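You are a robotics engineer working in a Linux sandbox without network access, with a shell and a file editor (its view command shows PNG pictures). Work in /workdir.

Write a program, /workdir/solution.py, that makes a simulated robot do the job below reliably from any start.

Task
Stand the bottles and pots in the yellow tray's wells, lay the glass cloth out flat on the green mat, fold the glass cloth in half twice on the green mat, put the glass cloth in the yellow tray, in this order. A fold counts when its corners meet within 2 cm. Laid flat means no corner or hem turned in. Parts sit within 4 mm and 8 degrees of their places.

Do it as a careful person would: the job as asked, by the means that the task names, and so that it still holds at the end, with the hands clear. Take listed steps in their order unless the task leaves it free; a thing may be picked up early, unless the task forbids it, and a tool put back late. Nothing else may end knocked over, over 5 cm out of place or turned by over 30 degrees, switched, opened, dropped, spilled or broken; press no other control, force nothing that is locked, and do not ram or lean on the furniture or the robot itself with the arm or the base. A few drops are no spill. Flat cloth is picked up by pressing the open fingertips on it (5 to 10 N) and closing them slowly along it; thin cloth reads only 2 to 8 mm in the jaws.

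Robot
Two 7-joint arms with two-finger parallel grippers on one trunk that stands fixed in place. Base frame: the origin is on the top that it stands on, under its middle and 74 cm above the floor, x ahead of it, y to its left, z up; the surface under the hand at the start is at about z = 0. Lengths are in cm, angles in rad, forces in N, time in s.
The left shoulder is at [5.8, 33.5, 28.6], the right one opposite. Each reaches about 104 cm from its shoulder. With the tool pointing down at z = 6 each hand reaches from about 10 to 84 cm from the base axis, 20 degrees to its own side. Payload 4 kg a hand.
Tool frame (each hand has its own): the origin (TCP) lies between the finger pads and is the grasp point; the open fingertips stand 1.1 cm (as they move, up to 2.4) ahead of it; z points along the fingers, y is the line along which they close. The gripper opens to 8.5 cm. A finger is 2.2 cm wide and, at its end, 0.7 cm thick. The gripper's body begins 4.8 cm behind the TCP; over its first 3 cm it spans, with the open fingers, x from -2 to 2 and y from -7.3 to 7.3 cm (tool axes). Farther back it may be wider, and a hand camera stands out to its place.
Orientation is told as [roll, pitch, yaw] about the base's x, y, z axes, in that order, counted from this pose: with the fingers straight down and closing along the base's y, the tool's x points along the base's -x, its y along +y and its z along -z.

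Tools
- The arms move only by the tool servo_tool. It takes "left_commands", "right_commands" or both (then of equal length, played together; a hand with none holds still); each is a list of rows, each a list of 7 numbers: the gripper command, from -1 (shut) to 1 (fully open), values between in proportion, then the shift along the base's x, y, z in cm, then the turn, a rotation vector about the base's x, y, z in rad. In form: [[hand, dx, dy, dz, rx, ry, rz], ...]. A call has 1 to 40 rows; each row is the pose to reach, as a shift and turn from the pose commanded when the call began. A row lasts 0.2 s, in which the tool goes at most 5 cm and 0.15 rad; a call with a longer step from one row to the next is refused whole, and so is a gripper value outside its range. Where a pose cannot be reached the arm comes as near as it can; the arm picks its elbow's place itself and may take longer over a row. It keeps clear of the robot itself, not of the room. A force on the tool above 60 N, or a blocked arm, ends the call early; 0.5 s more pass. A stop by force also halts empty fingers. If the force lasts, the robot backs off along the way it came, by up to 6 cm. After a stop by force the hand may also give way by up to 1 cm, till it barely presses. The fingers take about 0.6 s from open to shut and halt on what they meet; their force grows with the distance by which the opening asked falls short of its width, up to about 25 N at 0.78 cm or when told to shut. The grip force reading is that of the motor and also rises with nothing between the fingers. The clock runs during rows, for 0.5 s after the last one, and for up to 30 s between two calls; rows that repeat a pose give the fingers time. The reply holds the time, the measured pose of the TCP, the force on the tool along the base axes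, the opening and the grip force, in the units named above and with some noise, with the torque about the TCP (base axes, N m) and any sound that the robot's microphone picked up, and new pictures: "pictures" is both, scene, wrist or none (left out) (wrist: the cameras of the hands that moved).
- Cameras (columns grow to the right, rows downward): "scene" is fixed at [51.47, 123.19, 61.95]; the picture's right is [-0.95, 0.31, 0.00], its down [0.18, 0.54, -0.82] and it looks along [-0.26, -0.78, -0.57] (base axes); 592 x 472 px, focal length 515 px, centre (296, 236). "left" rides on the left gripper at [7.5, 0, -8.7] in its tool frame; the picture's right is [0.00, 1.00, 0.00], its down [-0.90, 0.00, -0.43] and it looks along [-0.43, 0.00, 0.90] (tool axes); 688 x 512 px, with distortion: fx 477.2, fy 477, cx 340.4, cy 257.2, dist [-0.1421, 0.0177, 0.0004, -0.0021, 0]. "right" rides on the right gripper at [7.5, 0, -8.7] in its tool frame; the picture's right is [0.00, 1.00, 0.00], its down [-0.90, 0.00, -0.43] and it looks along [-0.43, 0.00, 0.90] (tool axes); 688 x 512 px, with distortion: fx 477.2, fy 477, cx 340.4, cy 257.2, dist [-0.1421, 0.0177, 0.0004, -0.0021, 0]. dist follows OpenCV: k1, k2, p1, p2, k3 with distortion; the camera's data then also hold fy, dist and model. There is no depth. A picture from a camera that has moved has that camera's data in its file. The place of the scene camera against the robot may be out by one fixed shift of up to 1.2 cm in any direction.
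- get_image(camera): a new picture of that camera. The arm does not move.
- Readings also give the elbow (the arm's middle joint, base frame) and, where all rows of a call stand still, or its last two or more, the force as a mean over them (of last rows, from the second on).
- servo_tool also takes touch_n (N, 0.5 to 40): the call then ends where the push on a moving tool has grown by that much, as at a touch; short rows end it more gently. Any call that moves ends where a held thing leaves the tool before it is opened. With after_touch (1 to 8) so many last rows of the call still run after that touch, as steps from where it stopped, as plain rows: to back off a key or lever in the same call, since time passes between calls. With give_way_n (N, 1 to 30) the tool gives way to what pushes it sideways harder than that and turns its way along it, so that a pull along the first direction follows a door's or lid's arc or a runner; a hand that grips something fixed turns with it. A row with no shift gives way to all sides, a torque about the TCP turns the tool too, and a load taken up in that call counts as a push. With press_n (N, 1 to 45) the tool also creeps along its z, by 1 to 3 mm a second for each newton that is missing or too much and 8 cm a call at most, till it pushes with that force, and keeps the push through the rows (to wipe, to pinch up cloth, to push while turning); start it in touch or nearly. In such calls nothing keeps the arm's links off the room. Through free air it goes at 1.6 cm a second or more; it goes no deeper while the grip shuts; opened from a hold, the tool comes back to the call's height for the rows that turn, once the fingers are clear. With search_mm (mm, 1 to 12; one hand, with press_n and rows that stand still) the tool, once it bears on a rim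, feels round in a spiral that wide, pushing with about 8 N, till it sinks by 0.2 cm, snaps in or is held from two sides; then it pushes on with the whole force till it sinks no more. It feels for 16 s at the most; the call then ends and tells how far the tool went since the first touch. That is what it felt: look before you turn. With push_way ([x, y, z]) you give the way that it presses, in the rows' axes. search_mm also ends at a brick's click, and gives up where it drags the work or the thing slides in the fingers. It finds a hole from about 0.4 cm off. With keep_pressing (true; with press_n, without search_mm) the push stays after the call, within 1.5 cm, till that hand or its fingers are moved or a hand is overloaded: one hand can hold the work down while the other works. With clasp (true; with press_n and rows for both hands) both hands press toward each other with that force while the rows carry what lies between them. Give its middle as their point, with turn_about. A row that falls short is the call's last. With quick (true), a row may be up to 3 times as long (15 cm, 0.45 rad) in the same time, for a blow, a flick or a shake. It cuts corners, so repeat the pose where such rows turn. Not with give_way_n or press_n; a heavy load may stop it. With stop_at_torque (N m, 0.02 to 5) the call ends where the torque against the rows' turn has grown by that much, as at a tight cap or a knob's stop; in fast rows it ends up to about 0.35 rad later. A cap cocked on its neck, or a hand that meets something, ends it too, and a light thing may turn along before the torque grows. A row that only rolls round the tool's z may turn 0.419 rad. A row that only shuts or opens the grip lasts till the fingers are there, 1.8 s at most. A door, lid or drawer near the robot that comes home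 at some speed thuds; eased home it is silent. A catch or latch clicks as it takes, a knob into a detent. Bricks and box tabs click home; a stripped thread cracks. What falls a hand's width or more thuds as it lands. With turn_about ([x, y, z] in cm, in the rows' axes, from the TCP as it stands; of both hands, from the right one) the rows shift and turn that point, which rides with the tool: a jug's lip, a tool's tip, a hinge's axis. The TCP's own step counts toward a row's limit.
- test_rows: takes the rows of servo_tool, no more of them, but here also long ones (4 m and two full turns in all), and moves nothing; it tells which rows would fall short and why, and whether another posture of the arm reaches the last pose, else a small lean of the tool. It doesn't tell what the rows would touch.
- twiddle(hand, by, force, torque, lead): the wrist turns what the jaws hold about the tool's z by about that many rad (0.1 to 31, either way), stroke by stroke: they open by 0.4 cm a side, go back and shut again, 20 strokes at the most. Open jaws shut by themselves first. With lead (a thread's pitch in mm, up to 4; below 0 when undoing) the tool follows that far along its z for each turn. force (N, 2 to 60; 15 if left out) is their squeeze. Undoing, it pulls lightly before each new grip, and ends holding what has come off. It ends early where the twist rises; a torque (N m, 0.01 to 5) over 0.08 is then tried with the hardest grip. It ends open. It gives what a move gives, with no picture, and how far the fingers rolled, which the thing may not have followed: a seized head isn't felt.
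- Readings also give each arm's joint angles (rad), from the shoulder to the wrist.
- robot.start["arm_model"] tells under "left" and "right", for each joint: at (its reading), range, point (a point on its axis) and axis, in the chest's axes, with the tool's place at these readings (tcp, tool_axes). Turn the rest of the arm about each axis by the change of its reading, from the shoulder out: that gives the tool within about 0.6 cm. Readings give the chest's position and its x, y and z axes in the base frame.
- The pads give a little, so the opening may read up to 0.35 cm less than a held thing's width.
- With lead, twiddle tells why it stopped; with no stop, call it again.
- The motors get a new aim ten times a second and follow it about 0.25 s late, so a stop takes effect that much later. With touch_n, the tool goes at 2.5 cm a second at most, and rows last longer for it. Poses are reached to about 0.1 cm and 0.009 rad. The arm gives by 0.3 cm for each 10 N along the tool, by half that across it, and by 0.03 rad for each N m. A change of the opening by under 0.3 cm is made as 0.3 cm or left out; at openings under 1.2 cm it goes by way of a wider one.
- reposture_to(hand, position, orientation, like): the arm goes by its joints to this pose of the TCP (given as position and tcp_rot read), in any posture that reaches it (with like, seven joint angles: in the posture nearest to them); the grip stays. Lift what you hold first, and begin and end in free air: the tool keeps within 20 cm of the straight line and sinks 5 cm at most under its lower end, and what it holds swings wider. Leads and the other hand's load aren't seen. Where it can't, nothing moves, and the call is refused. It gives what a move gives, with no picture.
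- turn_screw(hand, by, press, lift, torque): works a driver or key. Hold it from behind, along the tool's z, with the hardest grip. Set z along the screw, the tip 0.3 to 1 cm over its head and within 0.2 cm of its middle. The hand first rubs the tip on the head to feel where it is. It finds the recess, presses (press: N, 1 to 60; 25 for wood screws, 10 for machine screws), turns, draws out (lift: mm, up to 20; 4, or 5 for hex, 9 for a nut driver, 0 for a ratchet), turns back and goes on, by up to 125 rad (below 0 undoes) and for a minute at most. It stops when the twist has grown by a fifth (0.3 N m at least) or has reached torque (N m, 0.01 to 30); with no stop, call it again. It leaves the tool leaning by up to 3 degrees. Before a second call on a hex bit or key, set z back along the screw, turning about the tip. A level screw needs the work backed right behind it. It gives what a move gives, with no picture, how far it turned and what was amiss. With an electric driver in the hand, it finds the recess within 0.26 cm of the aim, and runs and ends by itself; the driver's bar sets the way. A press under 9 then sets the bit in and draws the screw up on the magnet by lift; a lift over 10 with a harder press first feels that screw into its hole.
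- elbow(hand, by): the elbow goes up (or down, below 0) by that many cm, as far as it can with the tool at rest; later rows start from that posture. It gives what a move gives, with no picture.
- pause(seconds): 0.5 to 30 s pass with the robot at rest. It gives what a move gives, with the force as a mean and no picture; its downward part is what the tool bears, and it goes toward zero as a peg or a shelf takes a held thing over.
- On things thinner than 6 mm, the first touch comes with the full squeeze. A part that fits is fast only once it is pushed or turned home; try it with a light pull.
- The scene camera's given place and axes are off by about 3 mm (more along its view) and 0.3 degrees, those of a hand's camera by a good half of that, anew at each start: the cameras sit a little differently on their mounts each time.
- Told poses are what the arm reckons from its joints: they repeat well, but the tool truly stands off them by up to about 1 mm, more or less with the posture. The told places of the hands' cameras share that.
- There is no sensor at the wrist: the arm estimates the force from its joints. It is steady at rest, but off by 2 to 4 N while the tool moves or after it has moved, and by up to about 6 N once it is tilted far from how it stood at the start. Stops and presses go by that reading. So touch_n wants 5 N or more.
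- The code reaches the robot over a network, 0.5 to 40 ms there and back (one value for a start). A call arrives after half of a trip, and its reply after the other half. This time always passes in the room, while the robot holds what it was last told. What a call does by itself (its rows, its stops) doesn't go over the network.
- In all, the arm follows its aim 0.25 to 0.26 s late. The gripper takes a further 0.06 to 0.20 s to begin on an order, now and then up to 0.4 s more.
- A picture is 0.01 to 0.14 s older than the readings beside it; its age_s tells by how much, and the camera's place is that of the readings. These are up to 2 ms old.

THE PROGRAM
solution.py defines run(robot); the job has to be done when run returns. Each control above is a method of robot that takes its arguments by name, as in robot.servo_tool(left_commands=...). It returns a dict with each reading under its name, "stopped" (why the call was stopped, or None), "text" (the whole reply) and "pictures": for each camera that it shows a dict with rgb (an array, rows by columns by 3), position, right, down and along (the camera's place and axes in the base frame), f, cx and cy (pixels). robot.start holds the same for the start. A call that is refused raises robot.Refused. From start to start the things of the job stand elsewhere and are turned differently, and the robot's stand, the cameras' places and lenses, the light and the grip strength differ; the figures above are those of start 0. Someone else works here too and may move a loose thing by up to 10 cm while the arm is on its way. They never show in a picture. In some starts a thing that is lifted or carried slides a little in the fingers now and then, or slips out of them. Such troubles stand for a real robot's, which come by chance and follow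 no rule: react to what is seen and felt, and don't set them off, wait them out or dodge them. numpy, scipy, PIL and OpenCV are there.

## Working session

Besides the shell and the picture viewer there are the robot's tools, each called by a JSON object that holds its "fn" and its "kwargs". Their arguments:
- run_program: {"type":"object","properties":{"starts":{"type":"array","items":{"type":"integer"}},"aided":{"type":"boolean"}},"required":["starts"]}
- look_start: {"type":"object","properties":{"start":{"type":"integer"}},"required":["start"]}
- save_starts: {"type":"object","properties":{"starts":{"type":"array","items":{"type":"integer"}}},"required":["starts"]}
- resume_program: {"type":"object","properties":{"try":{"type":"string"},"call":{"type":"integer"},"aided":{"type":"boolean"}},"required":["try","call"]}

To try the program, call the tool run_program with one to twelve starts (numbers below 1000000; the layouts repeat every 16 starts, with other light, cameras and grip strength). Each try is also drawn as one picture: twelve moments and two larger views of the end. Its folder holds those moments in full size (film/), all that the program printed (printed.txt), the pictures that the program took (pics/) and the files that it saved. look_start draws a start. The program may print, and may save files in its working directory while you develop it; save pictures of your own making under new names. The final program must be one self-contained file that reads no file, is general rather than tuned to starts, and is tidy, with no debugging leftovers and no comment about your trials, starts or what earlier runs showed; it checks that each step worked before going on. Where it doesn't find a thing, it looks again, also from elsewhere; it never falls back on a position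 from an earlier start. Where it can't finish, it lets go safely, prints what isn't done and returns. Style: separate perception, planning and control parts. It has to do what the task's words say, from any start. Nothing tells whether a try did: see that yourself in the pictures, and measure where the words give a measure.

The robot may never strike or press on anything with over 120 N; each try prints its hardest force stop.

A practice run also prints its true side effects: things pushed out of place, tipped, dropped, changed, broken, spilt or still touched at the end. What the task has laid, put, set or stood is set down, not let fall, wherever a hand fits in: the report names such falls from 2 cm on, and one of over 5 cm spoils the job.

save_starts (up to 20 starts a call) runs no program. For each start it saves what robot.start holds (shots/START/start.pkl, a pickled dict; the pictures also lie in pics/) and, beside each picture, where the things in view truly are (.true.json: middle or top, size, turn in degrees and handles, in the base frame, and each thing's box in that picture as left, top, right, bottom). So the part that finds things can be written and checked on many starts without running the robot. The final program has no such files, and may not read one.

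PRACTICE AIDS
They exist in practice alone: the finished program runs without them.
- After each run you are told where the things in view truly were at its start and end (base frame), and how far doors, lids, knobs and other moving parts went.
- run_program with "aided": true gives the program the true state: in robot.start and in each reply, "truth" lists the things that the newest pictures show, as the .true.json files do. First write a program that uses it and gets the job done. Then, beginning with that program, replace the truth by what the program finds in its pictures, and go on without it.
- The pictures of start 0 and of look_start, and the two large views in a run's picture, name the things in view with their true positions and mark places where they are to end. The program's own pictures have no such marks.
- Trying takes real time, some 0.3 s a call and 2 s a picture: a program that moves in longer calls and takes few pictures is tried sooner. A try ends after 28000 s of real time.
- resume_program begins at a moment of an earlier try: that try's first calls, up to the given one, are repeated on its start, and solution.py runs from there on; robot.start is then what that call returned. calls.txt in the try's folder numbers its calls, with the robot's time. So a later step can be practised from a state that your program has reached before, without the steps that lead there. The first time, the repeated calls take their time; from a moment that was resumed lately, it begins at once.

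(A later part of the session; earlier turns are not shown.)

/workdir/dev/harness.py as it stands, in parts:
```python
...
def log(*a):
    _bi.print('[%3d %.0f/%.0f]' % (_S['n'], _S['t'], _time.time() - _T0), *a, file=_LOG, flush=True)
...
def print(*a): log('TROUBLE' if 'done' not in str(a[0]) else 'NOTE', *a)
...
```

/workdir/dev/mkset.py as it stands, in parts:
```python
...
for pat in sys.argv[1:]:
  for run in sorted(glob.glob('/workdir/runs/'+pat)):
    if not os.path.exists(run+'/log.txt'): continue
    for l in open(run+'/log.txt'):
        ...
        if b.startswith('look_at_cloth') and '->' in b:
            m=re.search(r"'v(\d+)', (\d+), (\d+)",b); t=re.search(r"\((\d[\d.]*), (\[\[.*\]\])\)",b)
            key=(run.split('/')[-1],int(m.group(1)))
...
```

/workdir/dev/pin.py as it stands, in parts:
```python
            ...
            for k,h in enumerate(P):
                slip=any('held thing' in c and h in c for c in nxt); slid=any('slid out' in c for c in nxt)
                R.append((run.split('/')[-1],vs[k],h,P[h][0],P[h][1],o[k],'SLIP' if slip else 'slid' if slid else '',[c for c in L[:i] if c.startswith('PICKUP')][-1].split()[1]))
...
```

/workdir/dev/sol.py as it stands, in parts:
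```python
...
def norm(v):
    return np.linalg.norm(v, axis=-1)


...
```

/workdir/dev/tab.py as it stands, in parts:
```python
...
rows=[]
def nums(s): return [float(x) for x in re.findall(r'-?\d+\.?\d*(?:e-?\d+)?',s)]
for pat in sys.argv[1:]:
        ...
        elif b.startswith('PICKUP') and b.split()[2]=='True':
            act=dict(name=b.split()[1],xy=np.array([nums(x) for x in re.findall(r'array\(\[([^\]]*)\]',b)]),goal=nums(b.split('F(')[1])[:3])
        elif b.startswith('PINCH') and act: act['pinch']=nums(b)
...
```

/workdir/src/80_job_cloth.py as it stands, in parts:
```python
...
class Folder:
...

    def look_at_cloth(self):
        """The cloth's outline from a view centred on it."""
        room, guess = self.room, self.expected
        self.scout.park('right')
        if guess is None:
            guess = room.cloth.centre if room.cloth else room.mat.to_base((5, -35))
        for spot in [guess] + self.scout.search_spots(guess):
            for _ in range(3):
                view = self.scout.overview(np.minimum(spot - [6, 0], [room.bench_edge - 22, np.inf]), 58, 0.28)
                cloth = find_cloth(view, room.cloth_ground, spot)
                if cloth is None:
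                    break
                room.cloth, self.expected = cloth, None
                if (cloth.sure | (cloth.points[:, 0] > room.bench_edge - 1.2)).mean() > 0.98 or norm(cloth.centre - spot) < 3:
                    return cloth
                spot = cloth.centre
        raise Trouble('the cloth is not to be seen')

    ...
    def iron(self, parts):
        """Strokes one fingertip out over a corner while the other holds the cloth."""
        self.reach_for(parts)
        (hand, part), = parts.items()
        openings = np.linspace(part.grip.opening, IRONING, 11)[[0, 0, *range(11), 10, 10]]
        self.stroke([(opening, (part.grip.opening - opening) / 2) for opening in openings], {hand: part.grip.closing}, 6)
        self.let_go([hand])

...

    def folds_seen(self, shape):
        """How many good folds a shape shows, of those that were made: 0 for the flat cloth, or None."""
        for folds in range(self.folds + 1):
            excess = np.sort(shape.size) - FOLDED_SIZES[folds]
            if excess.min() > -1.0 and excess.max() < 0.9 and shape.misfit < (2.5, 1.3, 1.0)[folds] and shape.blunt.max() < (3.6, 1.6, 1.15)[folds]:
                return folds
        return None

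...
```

{"fn": "run_program", "kwargs": {"starts": [0,1,2,3,4,5,6,7,8,9,10,11], "aided": true}}

```text
start 0: the program ran to its end; ended at 1416 s after 612 calls; force stops 0; side effects: none; picture: runs/054_start0/film.png
truly, at the start (base frame, cm): resin bottle middle [4.3, 13.6, 4.1], turned 131.0 degrees; hardener bottle middle [0.7, 56.9, 3.3], turned 13.0 degrees; pigment pot middle [11.6, 15.8, 2.1], turned -127.0 degrees; gel coat pot middle [5.5, 73.2, 2.4], turned -13.0 degrees; glass cloth middle [31.0, 5.8, 2.0], its own corners [[25.6, 0.7, 0.9], [28.2, 13.8, 0.1], [24.0, 10.5, 3.4], [41.3, -0.9, 0.1]], 27% lying open; green mat top [23.5, 43.0, 0.3], turned -90.0 degrees; yellow tray top [32.1, 77.5, 0.4], turned -90.0 degrees; yellow tray middle [28.5, 77.5, 1.2], turned 90.0 degrees; shackle pack middle [28.5, -15.0, 0.8], turned 5.0 degrees
truly, at the end (base frame, cm): resin bottle middle [17.6, 69.4, 4.5], turned -141.0 degrees; hardener bottle middle [17.7, 74.3, 3.7], turned 72.0 degrees; pigment pot middle [17.9, 78.8, 2.5], turned 22.0 degrees; gel coat pot middle [18.0, 84.6, 2.8], turned -28.0 degrees; glass cloth middle [35.5, 5.0, 0.3], its own corners [[21.7, 5.6, 0.2], [46.3, -5.2, 1.1], [48.9, 18.8, -2.5], [21.0, 17.2, 0.1]], 65% lying open; green mat top [23.5, 43.0, 0.3], turned -90.0 degrees; yellow tray top [32.2, 76.8, 0.4], turned -92.0 degrees; shackle pack middle [28.5, -15.0, 0.8], turned 5.0 degrees; brown mailer right inner wall middle [32.0, -26.6, 0.2], turned to 0.0 degrees (shut 90.0, open 0.0); brown mailer right back ear middle [23.6, -34.6, 0.2], turned to 0.0 degrees (shut 90.0, open 0.0); brown mailer right lid wing middle [15.0, -35.5, 0.2], turned to 0.0 degrees (shut 90.0, open 0.0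); brown mailer middle [32.0, -46.0, 0.2], turned 90.0 degrees
truly, parts that move: brown mailer right front ear turns from 90 (shut) to 0 (open) degrees: -0 at the start, -0 to -0 on the way, -0 at the end; brown mailer right inner wall turns from 90 (shut) to 0 (open) degrees: 0 at the start, 0 to 0 on the way, 0 at the end; brown mailer right wall top turns from 90 (shut) to 0 (open) degrees: 0 at the start, 0 to 0 on the way, 0 at the end; brown mailer right outer wall turns from 90 (shut) to 0 (open) degrees: -0 at the start, -0 to -0 on the way, -0 at the end; brown mailer right back ear turns from 90 (shut) to 0 (open) degrees: 0 at the start, 0 to 0 on the way, 0 at the end; brown mailer back wall turns from 90 (shut) to 0 (open) degrees: -0 at the start, -0 to -0 on the way, -0 at the end; brown mailer lid turns from 90 (shut) to 0 (open) degrees: -0 at the start, -0 to -0 on the way, -0 at the end; brown mailer right lid wing turns from 90 (shut) to 0 (open) degrees: 0 at the start, 0 to 0 on the way, 0 at the end

start 1: the program ran to its end; ended at 1343 s after 611 calls; force stops 0; side effects: none; picture: runs/054_start1/film.png
truly, at the start (base frame, cm): resin bottle middle [14.8, 6.8, 4.1], turned -178.0 degrees; hardener bottle middle [5.7, 73.2, 3.3], turned -74.0 degrees; pigment pot middle [15.4, 0.3, 2.1], turned -79.0 degrees; gel coat pot middle [3.6, 65.6, 2.4], turned -173.0 degrees; glass cloth middle [33.6, 1.9, 2.0], its own corners [[30.5, -3.0, 1.8], [30.4, 8.2, 1.0], [27.1, 5.4, 2.8], [44.3, -7.6, 0.2]], 25% lying open; green mat top [23.5, 38.0, 0.3], turned -90.0 degrees; yellow tray top [32.1, 72.5, 0.4], turned -90.0 degrees; yellow tray middle [28.5, 72.5, 1.2], turned 90.0 degrees; shackle pack middle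 [28.5, -20.0, 0.8], turned 5.0 degrees
truly, at the end (base frame, cm): resin bottle middle [17.6, 65.1, 4.5], turned -42.0 degrees; hardener bottle middle [17.9, 70.0, 3.7], turned -89.0 degrees; pigment pot middle [18.1, 74.4, 2.5], turned 43.0 degrees; gel coat pot middle [18.5, 80.2, 2.8], turned 156.0 degrees; glass cloth middle [28.9, 36.2, 0.5], its own corners [[13.1, 21.0, 0.6], [15.2, 49.8, 0.4], [44.6, 51.8, 0.8], [43.6, 21.7, 1.1]], 96% lying open; green mat top [23.5, 38.0, 0.3], turned -90.0 degrees; yellow tray top [32.4, 72.0, 0.4], turned -94.0 degrees; yellow tray middle [28.8, 72.2, 1.2], turned 86.0 degrees; repair kit leaflet middle [-12.6, 46.0, 13.3], turned 92.0 degrees; shackle pack middle [28.5, -20.0, 0.8], turned 5.0 degrees
truly, parts that move: brown mailer right outer wall turns from 90 (shut) to 0 (open) degrees: -0 at the start, -0 to -0 on the way, -0 at the end; brown mailer right wall top turns from 90 (shut) to 0 (open) degrees: 0 at the start, 0 to 0 on the way, 0 at the end; brown mailer right inner wall turns from 90 (shut) to 0 (open) degrees: 0 at the start, 0 to 0 on the way, 0 at the end; brown mailer right back ear turns from 90 (shut) to 0 (open) degrees: 0 at the start, 0 to 0 on the way, 0 at the end; brown mailer right lid wing turns from 90 (shut) to 0 (open) degrees: 0 at the start, 0 to 0 on the way, 0 at the end; brown mailer lid turns from 90 (shut) to 0 (open) degrees: -0 at the start, -0 to -0 on the way, -0 at the end; brown mailer tuck flap turns from 90 (shut) to 0 (open) degrees: -0 at the start, -0 to -0 on the way, -0 at the end; brown mailer right front ear turns from 90 (shut) to 0 (open) degrees: -0 at the start, -0 to -0 on the way, -0 at the end

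start 2: the program ran to its end; ended at 831 s after 370 calls; force stops 0; side effects: none; picture: runs/054_start2/film.png
truly, at the start (base frame, cm): resin bottle middle [13.8, 9.3, 4.1], turned -88.0 degrees; hardener bottle middle [3.1, 69.5, 3.3], turned -111.0 degrees; pigment pot middle [7.8, 8.1, 2.1], turned -157.0 degrees; gel coat pot middle [1.6, 77.3, 2.4], turned -120.0 degrees; glass cloth middle [27.0, 3.9, 1.7], its own corners [[19.3, 1.9, 2.7], [23.3, 13.7, 0.3], [24.7, 9.7, 1.8], [35.5, -8.6, 0.1]], 29% lying open; green mat top [23.5, 43.0, 0.3], turned -90.0 degrees; yellow tray top [32.1, 77.5, 0.4], turned -90.0 degrees; shackle pack middle [28.5, -15.0, 0.8], turned 5.0 degrees; brown mailer right inner wall middle [32.0, -26.6, 0.2], turned to 0.0 degrees (shut 90.0, open 0.0); yellow tray middle [28.5, 77.5, 1.2], turned 90.0 degrees; brown mailer right wall top middle [32.0, -30.0, 0.2], turned to 0.0 degrees (shut 90.0, open 0.0)
truly, at the end (base frame, cm): resin bottle middle [18.1, 69.7, 4.5], turned 1.0 degrees; hardener bottle middle [18.1, 74.5, 3.7], turned -127.0 degrees; pigment pot middle [18.2, 79.1, 2.5], turned -82.0 degrees; gel coat pot middle [18.2, 84.9, 2.8], turned -136.0 degrees; glass cloth middle [32.0, 78.4, 0.8], its own corners [[24.4, 71.2, 0.5], [24.8, 72.4, 1.5], [24.5, 71.1, 1.8], [24.7, 71.8, 2.0]], 27% lying open; green mat top [23.5, 43.0, 0.3], turned -90.0 degrees; yellow tray top [32.5, 77.4, 0.4], turned -90.0 degrees; yellow tray middle [28.9, 77.4, 1.2], turned 90.0 degrees; brown mailer front wall middle [40.5, -46.0, 0.2], turned to 0.0 degrees (shut 90.0, open 0.0); brown mailer middle [32.0, -46.0, 0.2], turned 90.0 degrees; brown mailer right front ear middle [40.4, -34.6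, 0.2], turned to -0.0 degrees (shut 90.0, open 0.0); brown mailer left front ear middle [40.4, -57.4, 0.2], turned to -0.0 degrees (shut 90.0, open 0.0); brown mailer right outer wall middle [32.0, -33.5, 0.2], turned to -0.0 degrees (shut 90.0, open 0.0); brown mailer back wall middle [23.4, -46.0, 0.2], turned to -0.0 degrees (shut 90.0, open 0.0); brown mailer left outer wall middle [32.0, -58.5, 0.2], turned to -0.0 degrees (shut 90.0, open 0.0); brown mailer right wall top middle [32.0, -30.0, 0.2], turned to 0.0 degrees (shut 90.0, open 0.0)
truly, parts that move: brown mailer right inner wall turns from 90 (shut) to 0 (open) degrees: 0 at the start, 0 to 0 on the way, 0 at the end; brown mailer right wall top turns from 90 (shut) to 0 (open) degrees: 0 at the start, 0 to 0 on the way, 0 at the end; brown mailer right front ear turns from 90 (shut) to 0 (open) degrees: -0 at the start, -0 to -0 on the way, -0 at the end; brown mailer right outer wall turns from 90 (shut) to 0 (open) degrees: -0 at the start, -0 to -0 on the way, -0 at the end; brown mailer front wall turns from 90 (shut) to 0 (open) degrees: 0 at the start, 0 to 0 on the way, 0 at the end; brown mailer right back ear turns from 90 (shut) to 0 (open) degrees: 0 at the start, 0 to 0 on the way, 0 at the end; brown mailer back wall turns from 90 (shut) to 0 (open) degrees: -0 at the start, -0 to -0 on the way, -0 at the end; brown mailer left front ear turns from 90 (shut) to 0 (open) degrees: -0 at the start, -0 to -0 on the way, -0 at the end

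start 3: the program ran to its end; ended at 1001 s after 459 calls; force stops 1, the hardest at 60 N; side effects: none; picture: runs/054_start3/film.png
truly, at the start (base frame, cm): resin bottle middle [8.4, 17.4, 4.1], turned 27.0 degrees; hardener bottle middle [8.4, 80.3, 3.3], turned -158.0 degrees; pigment pot middle [7.2, 8.8, 2.1], turned -90.0 degrees; gel coat pot middle [6.5, 71.9, 2.4], turned 96.0 degrees; glass cloth middle [32.7, 0.8, 1.8], its own corners [[25.9, -3.9, 0.1], [28.5, 6.7, 1.3], [24.4, 4.7, 2.7], [43.7, -3.9, 0.1]], 29% lying open; yellow tray top [32.1, 77.5, 0.4], turned -90.0 degrees; shackle pack middle [28.5, -15.0, 0.8], turned 5.0 degrees; yellow tray middle [28.5, 77.5, 1.2], turned 90.0 degrees; brown mailer right inner wall middle [32.0, -26.6, 0.2], turned to 0.0 degrees (shut 90.0, open 0.0)
truly, at the end (base frame, cm): resin bottle middle [17.9, 70.0, 4.5], turned 177.0 degrees; hardener bottle middle [17.9, 74.9, 3.7], turned -173.0 degrees; pigment pot middle [17.9, 79.4, 2.5], turned -16.0 degrees; gel coat pot middle [18.0, 85.2, 2.8], turned 81.0 degrees; glass cloth middle [31.4, 79.3, 0.8], its own corners [[23.2, 72.8, 1.2], [23.4, 72.8, 1.0], [23.3, 72.8, 0.5], [25.9, 75.3, 2.5]], 26% lying open; green mat top [23.5, 43.0, 0.3], turned -90.0 degrees; yellow tray top [32.3, 77.7, 0.4], turned -90.0 degrees; brown mailer front wall middle [40.5, -46.0, 0.2], turned to 0.0 degrees (shut 90.0, open 0.0); brown mailer middle [32.0, -46.0, 0.2], turned 90.0 degrees; brown mailer right front ear middle [40.4, -34.6, 0.2], turned to -0.0 degrees (shut 90.0, open 0.0); brown mailer left front ear middle [40.4, -57.4, 0.2], turned to -0.0 degrees (shut 90.0, open 0.0); brown mailer right outer wall middle [32.0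, -33.5, 0.2], turned to -0.0 degrees (shut 90.0, open 0.0); brown mailer back wall middle [23.4, -46.0, 0.2], turned to -0.0 degrees (shut 90.0, open 0.0); brown mailer left outer wall middle [32.0, -58.5, 0.2], turned to -0.0 degrees (shut 90.0, open 0.0); brown mailer right wall top middle [32.0, -30.0, 0.2], turned to 0.0 degrees (shut 90.0, open 0.0); brown mailer right back ear middle [23.6, -34.6, 0.2], turned to 0.0 degrees (shut 90.0, open 0.0)
truly, parts that move: brown mailer right inner wall turns from 90 (shut) to 0 (open) degrees: 0 at the start, 0 to 0 on the way, 0 at the end; brown mailer right front ear turns from 90 (shut) to 0 (open) degrees: -0 at the start, -0 to -0 on the way, -0 at the end; brown mailer front wall turns from 90 (shut) to 0 (open) degrees: 0 at the start, 0 to 0 on the way, 0 at the end; brown mailer back wall turns from 90 (shut) to 0 (open) degrees: -0 at the start, -0 to -0 on the way, -0 at the end; brown mailer right lid wing turns from 90 (shut) to 0 (open) degrees: 0 at the start, 0 to 0 on the way, 0 at the end; brown mailer left front ear turns from 90 (shut) to 0 (open) degrees: -0 at the start, -0 to -0 on the way, -0 at the end; brown mailer left outer wall turns from 90 (shut) to 0 (open) degrees: -0 at the start, -0 to -0 on the way, -0 at the end; brown mailer lid turns from 90 (shut) to 0 (open) degrees: -0 at the start, -0 to -0 on the way, -0 at the end

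start 4: the program ran to its end; ended at 1422 s after 630 calls; force stops 0; side effects: none; picture: runs/054_start4/film.png
truly, at the start (base frame, cm): resin bottle middle [20.3, 8.0, 4.1], turned -17.0 degrees; hardener bottle middle [9.9, 84.8, 3.3], turned 24.0 degrees; pigment pot middle [14.9, 17.2, 2.1], turned -111.0 degrees; gel coat pot middle [1.2, 88.1, 2.4], turned 87.0 degrees; glass cloth middle [31.0, 4.6, 1.5], its own corners [[25.4, -1.8, 1.3], [23.1, 9.2, 0.1], [27.2, 10.6, 0.8], [48.0, -1.9, 0.0]], 41% lying open; green mat top [23.5, 43.0, 0.3], turned -90.0 degrees; yellow tray top [32.1, 77.5, 0.4], turned -90.0 degrees; shackle pack middle [28.5, -15.0, 0.8], turned 5.0 degrees; yellow tray middle [28.5, 77.5, 1.2], turned 90.0 degrees; brown mailer right inner wall middle [32.0, -26.6, 0.2], turned to 0.0 degrees (shut 90.0, open 0.0)
truly, at the end (base frame, cm): resin bottle middle [18.1, 70.0, 4.5], turned 116.0 degrees; hardener bottle middle [18.5, 74.9, 3.7], turned 8.0 degrees; pigment pot middle [19.0, 79.4, 2.5], turned 23.0 degrees; gel coat pot middle [19.4, 85.1, 2.8], turned 56.0 degrees; glass cloth middle [31.4, 8.9, 0.5], its own corners [[15.6, 24.4, 1.0], [41.7, 19.5, 0.1], [45.3, -6.4, 0.1], [22.3, -1.2, 0.1]], 85% lying open; green mat top [23.5, 43.0, 0.3], turned -90.0 degrees; yellow tray top [33.1, 76.5, 0.4], turned -95.0 degrees; shackle pack middle [28.5, -15.0, 0.8], turned 5.0 degrees; brown mailer right inner wall middle [32.0, -26.6, 0.2], turned to 0.0 degrees (shut 90.0, open 0.0); brown mailer right front ear middle [40.4, -34.6, 0.2], turned to -0.0 degrees (shut 90.0, open 0.0); brown mailer right outer wall middle [32.0, -33.5, 0.2], turned to -0.0 degrees (shut 90.0, open 0.0);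 brown mailer front wall middle [40.5, -46.0, 0.2], turned to 0.0 degrees (shut 90.0, open 0.0); brown mailer right lid wing middle [15.0, -35.5, 0.2], turned to 0.0 degrees (shut 90.0, open 0.0); brown mailer middle [32.0, -46.0, 0.2], turned 90.0 degrees
truly, parts that move: brown mailer right inner wall turns from 90 (shut) to 0 (open) degrees: 0 at the start, 0 to 0 on the way, 0 at the end; brown mailer right front ear turns from 90 (shut) to 0 (open) degrees: -0 at the start, -0 to -0 on the way, -0 at the end; brown mailer right outer wall turns from 90 (shut) to 0 (open) degrees: -0 at the start, -0 to -0 on the way, -0 at the end; brown mailer front wall turns from 90 (shut) to 0 (open) degrees: 0 at the start, 0 to 0 on the way, 0 at the end; brown mailer right back ear turns from 90 (shut) to 0 (open) degrees: 0 at the start, 0 to 0 on the way, 0 at the end; brown mailer back wall turns from 90 (shut) to 0 (open) degrees: -0 at the start, -0 to -0 on the way, -0 at the end; brown mailer left front ear turns from 90 (shut) to 0 (open) degrees: -0 at the start, -0 to -0 on the way, -0 at the end; brown mailer left outer wall turns from 90 (shut) to 0 (open) degrees: -0 at the start, -0 to -0 on the way, -0 at the end

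start 5: the program ran to its end; ended at 981 s after 469 calls; force stops 0; side effects: none; picture: runs/054_start5/film.png
truly, at the start (base frame, cm): resin bottle middle [16.9, 12.1, 4.1], turned 111.0 degrees; hardener bottle middle [8.8, 62.7, 3.3], turned -131.0 degrees; pigment pot middle [7.8, 10.8, 2.1], turned -74.0 degrees; gel coat pot middle [6.8, 78.8, 2.4], turned 139.0 degrees; glass cloth middle [30.2, 3.5, 1.7], its own corners [[26.4, 1.2, 2.8], [26.2, 9.3, 1.5], [26.7, 8.5, 1.8], [39.9, -8.0, 0.1]], 28% lying open; green mat top [23.5, 38.0, 0.3], turned -90.0 degrees; yellow tray top [32.1, 72.5, 0.4], turned -90.0 degrees; shackle pack middle [28.5, -20.0, 0.8], turned 5.0 degrees; yellow tray middle [28.5, 72.5, 1.2], turned 90.0 degrees; brown mailer right inner wall middle [32.0, -31.6, 0.2], turned to 0.0 degrees (shut 90.0, open 0.0)
truly, at the end (base frame, cm): resin bottle middle [17.6, 65.2, 4.5], turned -115.0 degrees; hardener bottle middle [17.7, 70.0, 3.7], turned -116.0 degrees; pigment pot middle [17.7, 74.6, 2.5], turned 17.0 degrees; gel coat pot middle [17.8, 80.2, 2.8], turned 124.0 degrees; glass cloth middle [25.6, 33.4, 0.7], its own corners [[17.7, 41.0, 0.4], [18.3, 41.1, 1.0], [17.5, 39.2, 0.9], [17.9, 39.6, 1.2]], 27% lying open; green mat top [23.5, 38.0, 0.3], turned -90.0 degrees; yellow tray top [32.1, 72.7, 0.4], turned -91.0 degrees; brown mailer right front ear middle [40.4, -39.6, 0.2], turned to -0.0 degrees (shut 90.0, open 0.0); brown mailer front wall middle [40.5, -51.0, 0.2], turned to 0.0 degrees (shut 90.0, open 0.0); brown mailer middle [32.0, -51.0, 0.2], turned 90.0 degrees; brown mailer right outer wall middle [32.0, -38.5, 0.2], turned to -0.0 degrees (shut 90.0, open 0.0);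 brown mailer right wall top middle [32.0, -35.0, 0.2], turned to 0.0 degrees (shut 90.0, open 0.0); brown mailer right inner wall middle [32.0, -31.6, 0.2], turned to 0.0 degrees (shut 90.0, open 0.0); brown mailer right back ear middle [23.6, -39.6, 0.2], turned to 0.0 degrees (shut 90.0, open 0.0); brown mailer back wall middle [23.4, -51.0, 0.2], turned to -0.0 degrees (shut 90.0, open 0.0); brown mailer left front ear middle [40.4, -62.4, 0.2], turned to -0.0 degrees (shut 90.0, open 0.0)
truly, parts that move: brown mailer right inner wall turns from 90 (shut) to 0 (open) degrees: 0 at the start, 0 to 0 on the way, 0 at the end; brown mailer right outer wall turns from 90 (shut) to 0 (open) degrees: -0 at the start, -0 to -0 on the way, -0 at the end; brown mailer right wall top turns from 90 (shut) to 0 (open) degrees: 0 at the start, 0 to 0 on the way, 0 at the end; brown mailer right back ear turns from 90 (shut) to 0 (open) degrees: 0 at the start, 0 to 0 on the way, 0 at the end; brown mailer right lid wing turns from 90 (shut) to 0 (open) degrees: 0 at the start, 0 to 0 on the way, 0 at the end; brown mailer lid turns from 90 (shut) to 0 (open) degrees: -0 at the start, -0 to -0 on the way, -0 at the end; brown mailer tuck flap turns from 90 (shut) to 0 (open) degrees: -0 at the start, -0 to -0 on the way, -0 at the end; brown mailer right front ear turns from 90 (shut) to 0 (open) degrees: -0 at the start, -0 to -0 on the way, -0 at the end

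start 6: the program ran to its end; ended at 767 s after 353 calls; force stops 0; side effects: none; picture: runs/054_start6/film.png
truly, at the start (base frame, cm): resin bottle middle [7.4, 14.0, 4.1], turned 112.0 degrees; hardener bottle middle [6.4, 67.8, 3.3], turned 112.0 degrees; pigment pot middle [17.8, 3.7, 2.1], turned 85.0 degrees; gel coat pot middle [1.9, 78.7, 2.4], turned -9.0 degrees; glass cloth middle [33.0, 5.2, 1.7], its own corners [[26.0, 0.7, 1.6], [27.7, 9.6, 0.1], [26.6, 16.2, 1.0], [47.1, -1.3, 0.1]], 34% lying open; green mat top [23.5, 43.0, 0.3], turned -90.0 degrees; yellow tray top [32.1, 77.5, 0.4], turned -90.0 degrees; shackle pack middle [28.5, -15.0, 0.8], turned 5.0 degrees; brown mailer right inner wall middle [32.0, -26.6, 0.2], turned to 0.0 degrees (shut 90.0, open 0.0)
truly, at the end (base frame, cm): resin bottle middle [17.7, 69.8, 4.5], turned -98.0 degrees; hardener bottle middle [17.7, 74.7, 3.7], turned 97.0 degrees; pigment pot middle [17.7, 79.1, 2.5], turned -126.0 degrees; gel coat pot middle [17.8, 85.0, 2.8], turned -24.0 degrees; glass cloth middle [32.3, 78.7, 0.7], its own corners [[39.4, 70.9, 0.6], [39.7, 71.1, 0.6], [40.1, 71.5, 1.0], [39.4, 71.2, 0.5]], 26% lying open; green mat top [23.5, 43.0, 0.3], turned -90.0 degrees; yellow tray top [32.1, 77.5, 0.4], turned -90.0 degrees; yellow tray middle [28.5, 77.5, 1.2], turned 90.0 degrees; brown mailer front wall middle [40.5, -46.0, 0.2], turned to 0.0 degrees (shut 90.0, open 0.0); brown mailer middle [32.0, -46.0, 0.2], turned 90.0 degrees; brown mailer right front ear middle [40.4, -34.6, 0.2], turned to -0.0 degrees (shut 90.0, open 0.0); brown mailer left front ear middle [40.4, -57.4, 0.2], turned to -0.0 degrees (shut 90.0, open 0.0); brown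 mailer right outer wall middle [32.0, -33.5, 0.2], turned to -0.0 degrees (shut 90.0, open 0.0); brown mailer back wall middle [23.4, -46.0, 0.2], turned to -0.0 degrees (shut 90.0, open 0.0); brown mailer left outer wall middle [32.0, -58.5, 0.2], turned to -0.0 degrees (shut 90.0, open 0.0); brown mailer right wall top middle [32.0, -30.0, 0.2], turned to 0.0 degrees (shut 90.0, open 0.0)
truly, parts that move: brown mailer right inner wall turns from 90 (shut) to 0 (open) degrees: 0 at the start, 0 to 0 on the way, 0 at the end; brown mailer right front ear turns from 90 (shut) to 0 (open) degrees: -0 at the start, -0 to -0 on the way, -0 at the end; brown mailer right outer wall turns from 90 (shut) to 0 (open) degrees: -0 at the start, -0 to -0 on the way, -0 at the end; brown mailer front wall turns from 90 (shut) to 0 (open) degrees: 0 at the start, 0 to 0 on the way, 0 at the end; brown mailer right back ear turns from 90 (shut) to 0 (open) degrees: 0 at the start, 0 to 0 on the way, 0 at the end; brown mailer right lid wing turns from 90 (shut) to 0 (open) degrees: 0 at the start, 0 to 0 on the way, 0 at the end; brown mailer lid turns from 90 (shut) to 0 (open) degrees: -0 at the start, -0 to -0 on the way, -0 at the end; brown mailer right wall top turns from 90 (shut) to 0 (open) degrees: 0 at the start, 0 to 0 on the way, 0 at the end

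start 7: the program ran to its end; ended at 741 s after 336 calls; force stops 0; side effects: none; picture: runs/054_start7/film.png
truly, at the start (base frame, cm): resin bottle middle [16.3, 11.8, 4.1], turned 59.0 degrees; hardener bottle middle [5.5, 68.1, 3.3], turned -22.0 degrees; pigment pot middle [8.4, 2.5, 2.1], turned -38.0 degrees; gel coat pot middle [-1.5, 75.0, 2.4], turned -126.0 degrees; glass cloth middle [33.0, 1.9, 1.8], its own corners [[32.6, -4.1, 0.1], [29.8, 8.6, 0.1], [30.3, 13.4, 4.7], [41.3, -9.7, 0.1]], 26% lying open; green mat top [23.5, 43.0, 0.3], turned -90.0 degrees; yellow tray top [32.1, 77.5, 0.4], turned -90.0 degrees; shackle pack middle [28.5, -15.0, 0.8], turned 5.0 degrees; brown mailer right inner wall middle [32.0, -26.6, 0.2], turned to 0.0 degrees (shut 90.0, open 0.0); yellow tray middle [28.5, 77.5, 1.2], turned 90.0 degrees
truly, at the end (base frame, cm): resin bottle middle [17.7, 69.6, 4.5], turned -166.0 degrees; hardener bottle middle [17.8, 74.6, 3.7], turned -36.0 degrees; pigment pot middle [17.8, 79.1, 2.5], turned 22.0 degrees; gel coat pot middle [17.8, 84.8, 2.8], turned -156.0 degrees; glass cloth middle [32.4, 78.6, 0.7], its own corners [[39.6, 70.9, 0.6], [39.6, 71.1, 0.5], [40.1, 71.7, 0.9], [40.2, 71.4, 0.9]], 27% lying open; green mat top [23.5, 43.0, 0.3], turned -90.0 degrees; yellow tray top [32.1, 77.5, 0.4], turned -90.0 degrees; yellow tray middle [28.5, 77.4, 1.2], turned 90.0 degrees; brown mailer front wall middle [40.5, -46.0, 0.2], turned to 0.0 degrees (shut 90.0, open 0.0); brown mailer middle [32.0, -46.0, 0.2], turned 90.0 degrees; brown mailer right front ear middle [40.4, -34.6, 0.2], turned to -0.0 degrees (shut 90.0, open 0.0); brown mailer left front ear middle [40.4, -57.4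, 0.2], turned to -0.0 degrees (shut 90.0, open 0.0); brown mailer right outer wall middle [32.0, -33.5, 0.2], turned to -0.0 degrees (shut 90.0, open 0.0); brown mailer back wall middle [23.4, -46.0, 0.2], turned to -0.0 degrees (shut 90.0, open 0.0); brown mailer left outer wall middle [32.0, -58.5, 0.2], turned to -0.0 degrees (shut 90.0, open 0.0); brown mailer right wall top middle [32.0, -30.0, 0.2], turned to 0.0 degrees (shut 90.0, open 0.0)
truly, parts that move: brown mailer right inner wall turns from 90 (shut) to 0 (open) degrees: 0 at the start, 0 to 0 on the way, 0 at the end; brown mailer right front ear turns from 90 (shut) to 0 (open) degrees: -0 at the start, -0 to -0 on the way, -0 at the end; brown mailer right outer wall turns from 90 (shut) to 0 (open) degrees: -0 at the start, -0 to -0 on the way, -0 at the end; brown mailer front wall turns from 90 (shut) to 0 (open) degrees: 0 at the start, 0 to 0 on the way, 0 at the end; brown mailer right lid wing turns from 90 (shut) to 0 (open) degrees: 0 at the start, 0 to 0 on the way, 0 at the end; brown mailer left front ear turns from 90 (shut) to 0 (open) degrees: -0 at the start, -0 to -0 on the way, -0 at the end; brown mailer left outer wall turns from 90 (shut) to 0 (open) degrees: -0 at the start, -0 to -0 on the way, -0 at the end; brown mailer left inner wall turns from 90 (shut) to 0 (open) degrees: 0 at the start, 0 to 0 on the way, 0 at the end

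start 8: the program ran to its end; ended at 987 s after 482 calls; force stops 0; side effects: none; picture: runs/054_start8/film.png
truly, at the start (base frame, cm): resin bottle middle [11.9, 6.4, 4.1], turned -32.0 degrees; hardener bottle middle [2.3, 62.8, 3.3], turned 168.0 degrees; pigment pot middle [11.1, -7.1, 2.1], turned -35.0 degrees; gel coat pot middle [3.3, 73.3, 2.4], turned 174.0 degrees; glass cloth middle [31.3, -8.6, 2.0], its own corners [[29.1, -13.3, 0.4], [26.6, -1.1, 0.1], [24.0, -1.6, 2.0], [42.7, -14.5, 0.1]], 25% lying open; green mat top [23.5, 33.0, 0.3], turned -90.0 degrees; yellow tray top [32.1, 67.5, 0.4], turned -90.0 degrees; yellow tray middle [28.5, 67.5, 1.2], turned 90.0 degrees; shackle pack middle [28.5, -25.0, 0.8], turned 5.0 degrees
truly, at the end (base frame, cm): resin bottle middle [18.0, 59.4, 4.5], turned 134.0 degrees; hardener bottle middle [18.0, 64.4, 3.7], turned 154.0 degrees; pigment pot middle [17.9, 68.8, 2.5], turned 114.0 degrees; gel coat pot middle [18.0, 74.7, 2.8], turned 144.0 degrees; glass cloth middle [25.5, 30.3, 0.8], its own corners [[16.4, 35.3, 0.4], [17.2, 36.5, 0.8], [17.7, 36.1, 2.2], [18.4, 36.8, 2.0]], 27% lying open; green mat top [23.5, 33.0, 0.3], turned -90.0 degrees; yellow tray top [32.3, 67.3, 0.4], turned -90.0 degrees; brown mailer right front ear middle [40.4, -44.6, 0.2], turned to -0.0 degrees (shut 90.0, open 0.0); brown mailer right outer wall middle [32.0, -43.5, 0.2], turned to -0.0 degrees (shut 90.0, open 0.0); brown mailer right wall top middle [32.0, -40.0, 0.2], turned to 0.0 degrees (shut 90.0, open 0.0); brown mailer right inner wall middle [32.0, -36.6, 0.2], turned to 0.0 degrees (shut 90.0, open 0.0); brown mailer front wall middle [40.5, -56.0, 0.2], turned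 to 0.0 degrees (shut 90.0, open 0.0); brown mailer middle [32.0, -56.0, 0.2], turned 90.0 degrees; brown mailer right back ear middle [23.6, -44.6, 0.2], turned to 0.0 degrees (shut 90.0, open 0.0); brown mailer back wall middle [23.4, -56.0, 0.2], turned to -0.0 degrees (shut 90.0, open 0.0); shackle pack middle [28.5, -25.0, 0.8], turned 5.0 degrees
truly, parts that move: brown mailer right front ear turns from 90 (shut) to 0 (open) degrees: -0 at the start, -0 to -0 on the way, -0 at the end; brown mailer right outer wall turns from 90 (shut) to 0 (open) degrees: -0 at the start, -0 to -0 on the way, -0 at the end; brown mailer right wall top turns from 90 (shut) to 0 (open) degrees: 0 at the start, 0 to 0 on the way, 0 at the end; brown mailer right inner wall turns from 90 (shut) to 0 (open) degrees: 0 at the start, 0 to 0 on the way, 0 at the end; brown mailer front wall turns from 90 (shut) to 0 (open) degrees: 0 at the start, 0 to 0 on the way, 0 at the end; brown mailer right back ear turns from 90 (shut) to 0 (open) degrees: 0 at the start, 0 to 0 on the way, 0 at the end; brown mailer back wall turns from 90 (shut) to 0 (open) degrees: -0 at the start, -0 to -0 on the way, -0 at the end; brown mailer right lid wing turns from 90 (shut) to 0 (open) degrees: 0 at the start, 0 to 0 on the way, 0 at the end

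start 9: the program ran to its end; ended at 678 s after 312 calls; force stops 0; side effects: none; picture: runs/054_start9/film.png
truly, at the start (base frame, cm): resin bottle middle [19.7, 11.0, 4.1], turned 160.0 degrees; hardener bottle middle [4.2, 72.3, 3.3], turned -115.0 degrees; pigment pot middle [13.6, 3.0, 2.1], turned 119.0 degrees; gel coat pot middle [-2.3, 85.7, 2.4], turned -148.0 degrees; glass cloth middle [31.0, 3.0, 2.1], its own corners [[28.8, -0.8, 1.7], [27.5, 9.9, 0.1], [23.3, 6.0, 2.4], [41.3, -3.6, 0.1]], 23% lying open; green mat top [23.5, 43.0, 0.3], turned -90.0 degrees; yellow tray top [32.1, 77.5, 0.4], turned -90.0 degrees; yellow tray middle [28.5, 77.5, 1.2], turned 90.0 degrees; shackle pack middle [28.5, -15.0, 0.8], turned 5.0 degrees; brown mailer right inner wall middle [32.0, -26.6, 0.2], turned to 0.0 degrees (shut 90.0, open 0.0)
truly, at the end (base frame, cm): resin bottle middle [18.1, 70.0, 4.5], turned -67.0 degrees; hardener bottle middle [18.2, 74.9, 3.7], turned -131.0 degrees; pigment pot middle [18.3, 79.4, 2.5], turned -62.0 degrees; gel coat pot middle [18.3, 85.2, 2.8], turned -174.0 degrees; glass cloth middle [32.0, 78.9, 0.7], its own corners [[23.9, 72.5, 0.8], [24.3, 71.7, 0.7], [24.2, 71.9, 0.5], [24.3, 71.6, 0.5]], 26% lying open; green mat top [23.5, 43.0, 0.3], turned -90.0 degrees; yellow tray top [32.6, 77.6, 0.4], turned -91.0 degrees; yellow tray middle [29.0, 77.6, 1.2], turned 89.0 degrees; brown mailer front wall middle [40.5, -46.0, 0.2], turned to 0.0 degrees (shut 90.0, open 0.0); brown mailer middle [32.0, -46.0, 0.2], turned 90.0 degrees; brown mailer right front ear middle [40.4, -34.6, 0.2], turned to -0.0 degrees (shut 90.0, open 0.0); brown mailer left front ear middle [40.4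, -57.4, 0.2], turned to -0.0 degrees (shut 90.0, open 0.0); brown mailer right outer wall middle [32.0, -33.5, 0.2], turned to -0.0 degrees (shut 90.0, open 0.0); brown mailer back wall middle [23.4, -46.0, 0.2], turned to -0.0 degrees (shut 90.0, open 0.0); brown mailer left outer wall middle [32.0, -58.5, 0.2], turned to -0.0 degrees (shut 90.0, open 0.0); brown mailer right wall top middle [32.0, -30.0, 0.2], turned to 0.0 degrees (shut 90.0, open 0.0)
truly, parts that move: brown mailer right inner wall turns from 90 (shut) to 0 (open) degrees: 0 at the start, 0 to 0 on the way, 0 at the end; brown mailer right front ear turns from 90 (shut) to 0 (open) degrees: -0 at the start, -0 to -0 on the way, -0 at the end; brown mailer right wall top turns from 90 (shut) to 0 (open) degrees: 0 at the start, 0 to 0 on the way, 0 at the end; brown mailer right outer wall turns from 90 (shut) to 0 (open) degrees: -0 at the start, -0 to -0 on the way, -0 at the end; brown mailer front wall turns from 90 (shut) to 0 (open) degrees: 0 at the start, 0 to 0 on the way, 0 at the end; brown mailer back wall turns from 90 (shut) to 0 (open) degrees: -0 at the start, -0 to -0 on the way, -0 at the end; brown mailer left front ear turns from 90 (shut) to 0 (open) degrees: -0 at the start, -0 to -0 on the way, -0 at the end; brown mailer left outer wall turns from 90 (shut) to 0 (open) degrees: -0 at the start, -0 to -0 on the way, -0 at the end

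start 10: the program ran to its end; ended at 1032 s after 488 calls; force stops 0; side effects: none; picture: runs/054_start10/film.png
truly, at the start (base frame, cm): resin bottle middle [5.9, 11.5, 4.1], turned -166.0 degrees; hardener bottle middle [2.1, 68.6, 3.3], turned -91.0 degrees; pigment pot middle [8.2, -1.4, 2.1], turned -117.0 degrees; gel coat pot middle [0.6, 76.5, 2.4], turned 42.0 degrees; glass cloth middle [26.4, 0.5, 2.3], its own corners [[24.6, -4.8, 0.5], [25.6, 6.6, 0.1], [19.8, 4.3, 3.9], [36.8, -10.2, 0.1]], 24% lying open; green mat top [18.5, 38.0, 0.3], turned -90.0 degrees; yellow tray top [27.1, 72.5, 0.4], turned -90.0 degrees; shackle pack middle [23.5, -20.0, 0.8], turned 5.0 degrees
truly, at the end (base frame, cm): resin bottle middle [12.8, 65.0, 4.5], turned -93.0 degrees; hardener bottle middle [12.8, 69.9, 3.7], turned -106.0 degrees; pigment pot middle [12.9, 74.4, 2.5], turned -26.0 degrees; gel coat pot middle [12.9, 80.2, 2.8], turned 27.0 degrees; glass cloth middle [21.5, 33.3, 0.6], its own corners [[13.9, 40.9, 0.4], [14.2, 40.2, 1.1], [14.1, 40.3, 0.5], [14.2, 40.6, 0.5]], 27% lying open; green mat top [18.5, 38.0, 0.3], turned -90.0 degrees; yellow tray top [27.2, 72.6, 0.4], turned -90.0 degrees; yellow tray middle [23.6, 72.7, 1.2], turned 90.0 degrees; repair kit leaflet middle [-16.0, 43.6, 13.3], turned 86.0 degrees
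truly, parts that move: brown mailer right inner wall turns from 90 (shut) to 0 (open) degrees: 0 at the start, 0 to 0 on the way, 0 at the end; brown mailer right lid wing turns from 90 (shut) to 0 (open) degrees: 0 at the start, 0 to 0 on the way, 0 at the end; brown mailer lid turns from 90 (shut) to 0 (open) degrees: -0 at the start, -0 to -0 on the way, -0 at the end; brown mailer left lid wing turns from 90 (shut) to 0 (open) degrees: 0 at the start, 0 to 0 on the way, 0 at the end; brown mailer right outer wall turns from 90 (shut) to 0 (open) degrees: -0 at the start, -0 to -0 on the way, -0 at the end; brown mailer right wall top turns from 90 (shut) to 0 (open) degrees: 0 at the start, 0 to 0 on the way, 0 at the end; brown mailer right back ear turns from 90 (shut) to 0 (open) degrees: 0 at the start, 0 to 0 on the way, 0 at the end; brown mailer right front ear turns from 90 (shut) to 0 (open) degrees: -0 at the start, -0 to -0 on the way, -0 at the end

start 11: the program ran to its end; ended at 748 s after 337 calls; force stops 0; side effects: none; picture: runs/054_start11/film.png
truly, at the start (base frame, cm): resin bottle middle [2.2, 13.0, 4.1], turned 144.0 degrees; hardener bottle middle [2.0, 65.3, 3.3], turned 77.0 degrees; pigment pot middle [17.8, -5.2, 2.1], turned -151.0 degrees; gel coat pot middle [8.0, 75.4, 2.4], turned 80.0 degrees; glass cloth middle [29.2, 3.0, 1.8], its own corners [[29.3, -3.6, 0.1], [24.1, 11.2, 0.1], [23.5, 7.6, 1.8], [38.2, -7.5, 0.1]], 25% lying open; green mat top [23.5, 43.0, 0.3], turned -90.0 degrees; yellow tray top [32.1, 77.5, 0.4], turned -90.0 degrees; yellow tray middle [28.5, 77.5, 1.2], turned 90.0 degrees; shackle pack middle [28.5, -15.0, 0.8], turned 5.0 degrees; brown mailer right inner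 wall middle [32.0, -26.6, 0.2], turned to 0.0 degrees (shut 90.0, open 0.0)
truly, at the end (base frame, cm): resin bottle middle [17.9, 69.7, 4.5], turned 175.0 degrees; hardener bottle middle [17.9, 74.6, 3.7], turned 17.0 degrees; pigment pot middle [17.8, 79.1, 2.5], turned -1.0 degrees; gel coat pot middle [17.9, 84.9, 2.8], turned 139.0 degrees; glass cloth middle [32.2, 78.9, 0.8], its own corners [[39.2, 70.8, 0.6], [39.5, 71.5, 0.5], [40.0, 71.6, 1.2], [39.9, 71.8, 0.7]], 26% lying open; green mat top [23.5, 43.0, 0.3], turned -90.0 degrees; yellow tray top [32.2, 77.6, 0.4], turned -90.0 degrees; yellow tray middle [28.6, 77.5, 1.2], turned 90.0 degrees; brown mailer front wall middle [40.5, -46.0, 0.2], turned to 0.0 degrees (shut 90.0, open 0.0); brown mailer middle [32.0, -46.0, 0.2], turned 90.0 degrees; brown mailer right front ear middle [40.4, -34.6, 0.2], turned to -0.0 degrees (shut 90.0, open 0.0); brown mailer left front ear middle [40.4, -57.4, 0.2], turned to -0.0 degrees (shut 90.0, open 0.0); brown mailer right outer wall middle [32.0, -33.5, 0.2], turned to -0.0 degrees (shut 90.0, open 0.0); brown mailer back wall middle [23.4, -46.0, 0.2], turned to -0.0 degrees (shut 90.0, open 0.0); brown mailer left outer wall middle [32.0, -58.5, 0.2], turned to -0.0 degrees (shut 90.0, open 0.0); brown mailer right wall top middle [32.0, -30.0, 0.2], turned to 0.0 degrees (shut 90.0, open 0.0)
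truly, parts that move: brown mailer right inner wall turns from 90 (shut) to 0 (open) degrees: 0 at the start, 0 to 0 on the way, 0 at the end; brown mailer right front ear turns from 90 (shut) to 0 (open) degrees: -0 at the start, -0 to -0 on the way, -0 at the end; brown mailer right wall top turns from 90 (shut) to 0 (open) degrees: 0 at the start, 0 to 0 on the way, 0 at the end; brown mailer right outer wall turns from 90 (shut) to 0 (open) degrees: -0 at the start, -0 to -0 on the way, -0 at the end; brown mailer front wall turns from 90 (shut) to 0 (open) degrees: 0 at the start, 0 to 0 on the way, 0 at the end; brown mailer right back ear turns from 90 (shut) to 0 (open) degrees: 0 at the start, 0 to 0 on the way, 0 at the end; brown mailer left front ear turns from 90 (shut) to 0 (open) degrees: -0 at the start, -0 to -0 on the way, -0 at the end; brown mailer back wall turns from 90 (shut) to 0 (open) degrees: -0 at the start, -0 to -0 on the way, -0 at the end
```

```bash
cd /workdir/dev; cat > lg2.py <<'E'
"""lg2.py pattern: compact story of the cloth stage"""
import sys,glob,re,ast,numpy as np
def nums(s): return [float(x) for x in re.findall(r'-?\d+\.?\d*(?:e-?\d+)?',s)]
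for pat in sys.argv[1:]:
  for run in sorted(glob.glob('/workdir/runs/'+pat),key=lambda r:(r.split('_start')[0],int(r.split('start')[1]))):
    out=[]; begun=False; C=None; nx=0
    for l in open(run+'/log.txt'):
        b=l.split('] ',1)[-1].strip()
        if b.startswith('BEGUN'): begun=True; out.append('T'+l.split(']')[0].split()[-1].split('/')[0])
        if not begun:
            if b.startswith('TROUBLE') or 'REFUSED' in b: out.append('!'+b[8:50].split(';')[0])
            continue
        if b.startswith('look_at_cloth') and '->' in b:
            m=re.search(r"'v(\d+)', (\d+), (\d+)",b); t=re.search(r"\((\d[\d.]*), (\[\[.*\]\])\)",b)
            C=np.array(ast.literal_eval(t.group(2))) if t else None
            sh=nums(b.split("'(F(")[1].split("'")[0]); out.append('\n  v%s A%s'%(m.group(1),m.group(2)))
            if sh[5]<2.6 and int(m.group(2))>880 or sh[5]<1.7: out.append('%.1fx%.1f m%.1f b%s'%(sh[3],sh[4],sh[5],'/'.join('%.0f'%(10*x) for x in sh[6:10])))
        elif b.startswith('folds_seen'):
            f=b.split('-> ')[1].split()[0]
            if f!='None':
                g=nums(b.split('gaps')[1].split('z')[0]); out.append('F'+f+('' if f=='0' else ' g%.1f'%(g[1] if f=='1' else g[5])))
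        elif b.startswith('PICKUP'):
            if b.split()[2]!='True': nx+=1; continue
            xy=np.array([nums(x) for x in re.findall(r'array\(\[([^\]]*)\]',b)]); g=nums(b.split('F(')[1])
            s='x%d '%nx*(nx>0)+b.split()[1]; nx=0
            if C is not None and b.split()[1]!='crease':
                d=np.linalg.norm(xy[:,None]-C[None,:,:2],axis=-1); k=d.argmin(1)
                s+='(%s%s)'%('' if len(k)==1 else ['same ','','diag ',''][(k[0]-k[1])%4],'/'.join('%.0f'%x for x in d.min(1)))
            out.append(s+' r%.1f>%s%.0f'%(g[3],'M' if g[1]>25 and abs(g[2])<.1 else 'h',g[2]/np.pi*2))
        elif b.startswith('PINCH'): out.append('p'+'/'.join('%.0f'%(100*x) for x in nums(b)))
        elif b.startswith('LANDED'):
            if min(nums(b))<0.1: out.append('LOST'+'/'.join('%.0f'%(100*x) for x in nums(b)))
        elif b.startswith('IRON'): out.append('iron(%.0f,%.0f)'%tuple(nums(b.split('[')[1])[:2]))
        elif b.startswith('SLIDE'): out.append('slide')
        elif b.startswith('EASE 0'): out.append('edge'+b[8:].replace(' ',''))
        elif b.startswith('TROUBLE'): out.append('!'+b[8:70].split(';')[0])
        elif b.startswith('REFUSED'): out.append('REF')
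        elif b.startswith('NOTE'): out.append(b[5:14])
        elif b.startswith('. '): out.append('<'+('slip' if 'held thing' in b else b[13:60])+'>')
        elif 'Error' in l: out.append(l.strip())
    print(run.split('/')[-1],' '.join(out).replace(' \n  ',' | '))
E
python3 lg2.py '054*'
```

```text
Traceback (most recent call last):
  File "/workdir/dev/lg2.py", line 16, in <module>
    sh=nums(b.split("'(F(")[1].split("'")[0]); out.append('\n  v%s A%s'%(m.group(1),m.group(2)))
                                                                         ^^^^^^^
AttributeError: 'NoneType' object has no attribute 'group'
```

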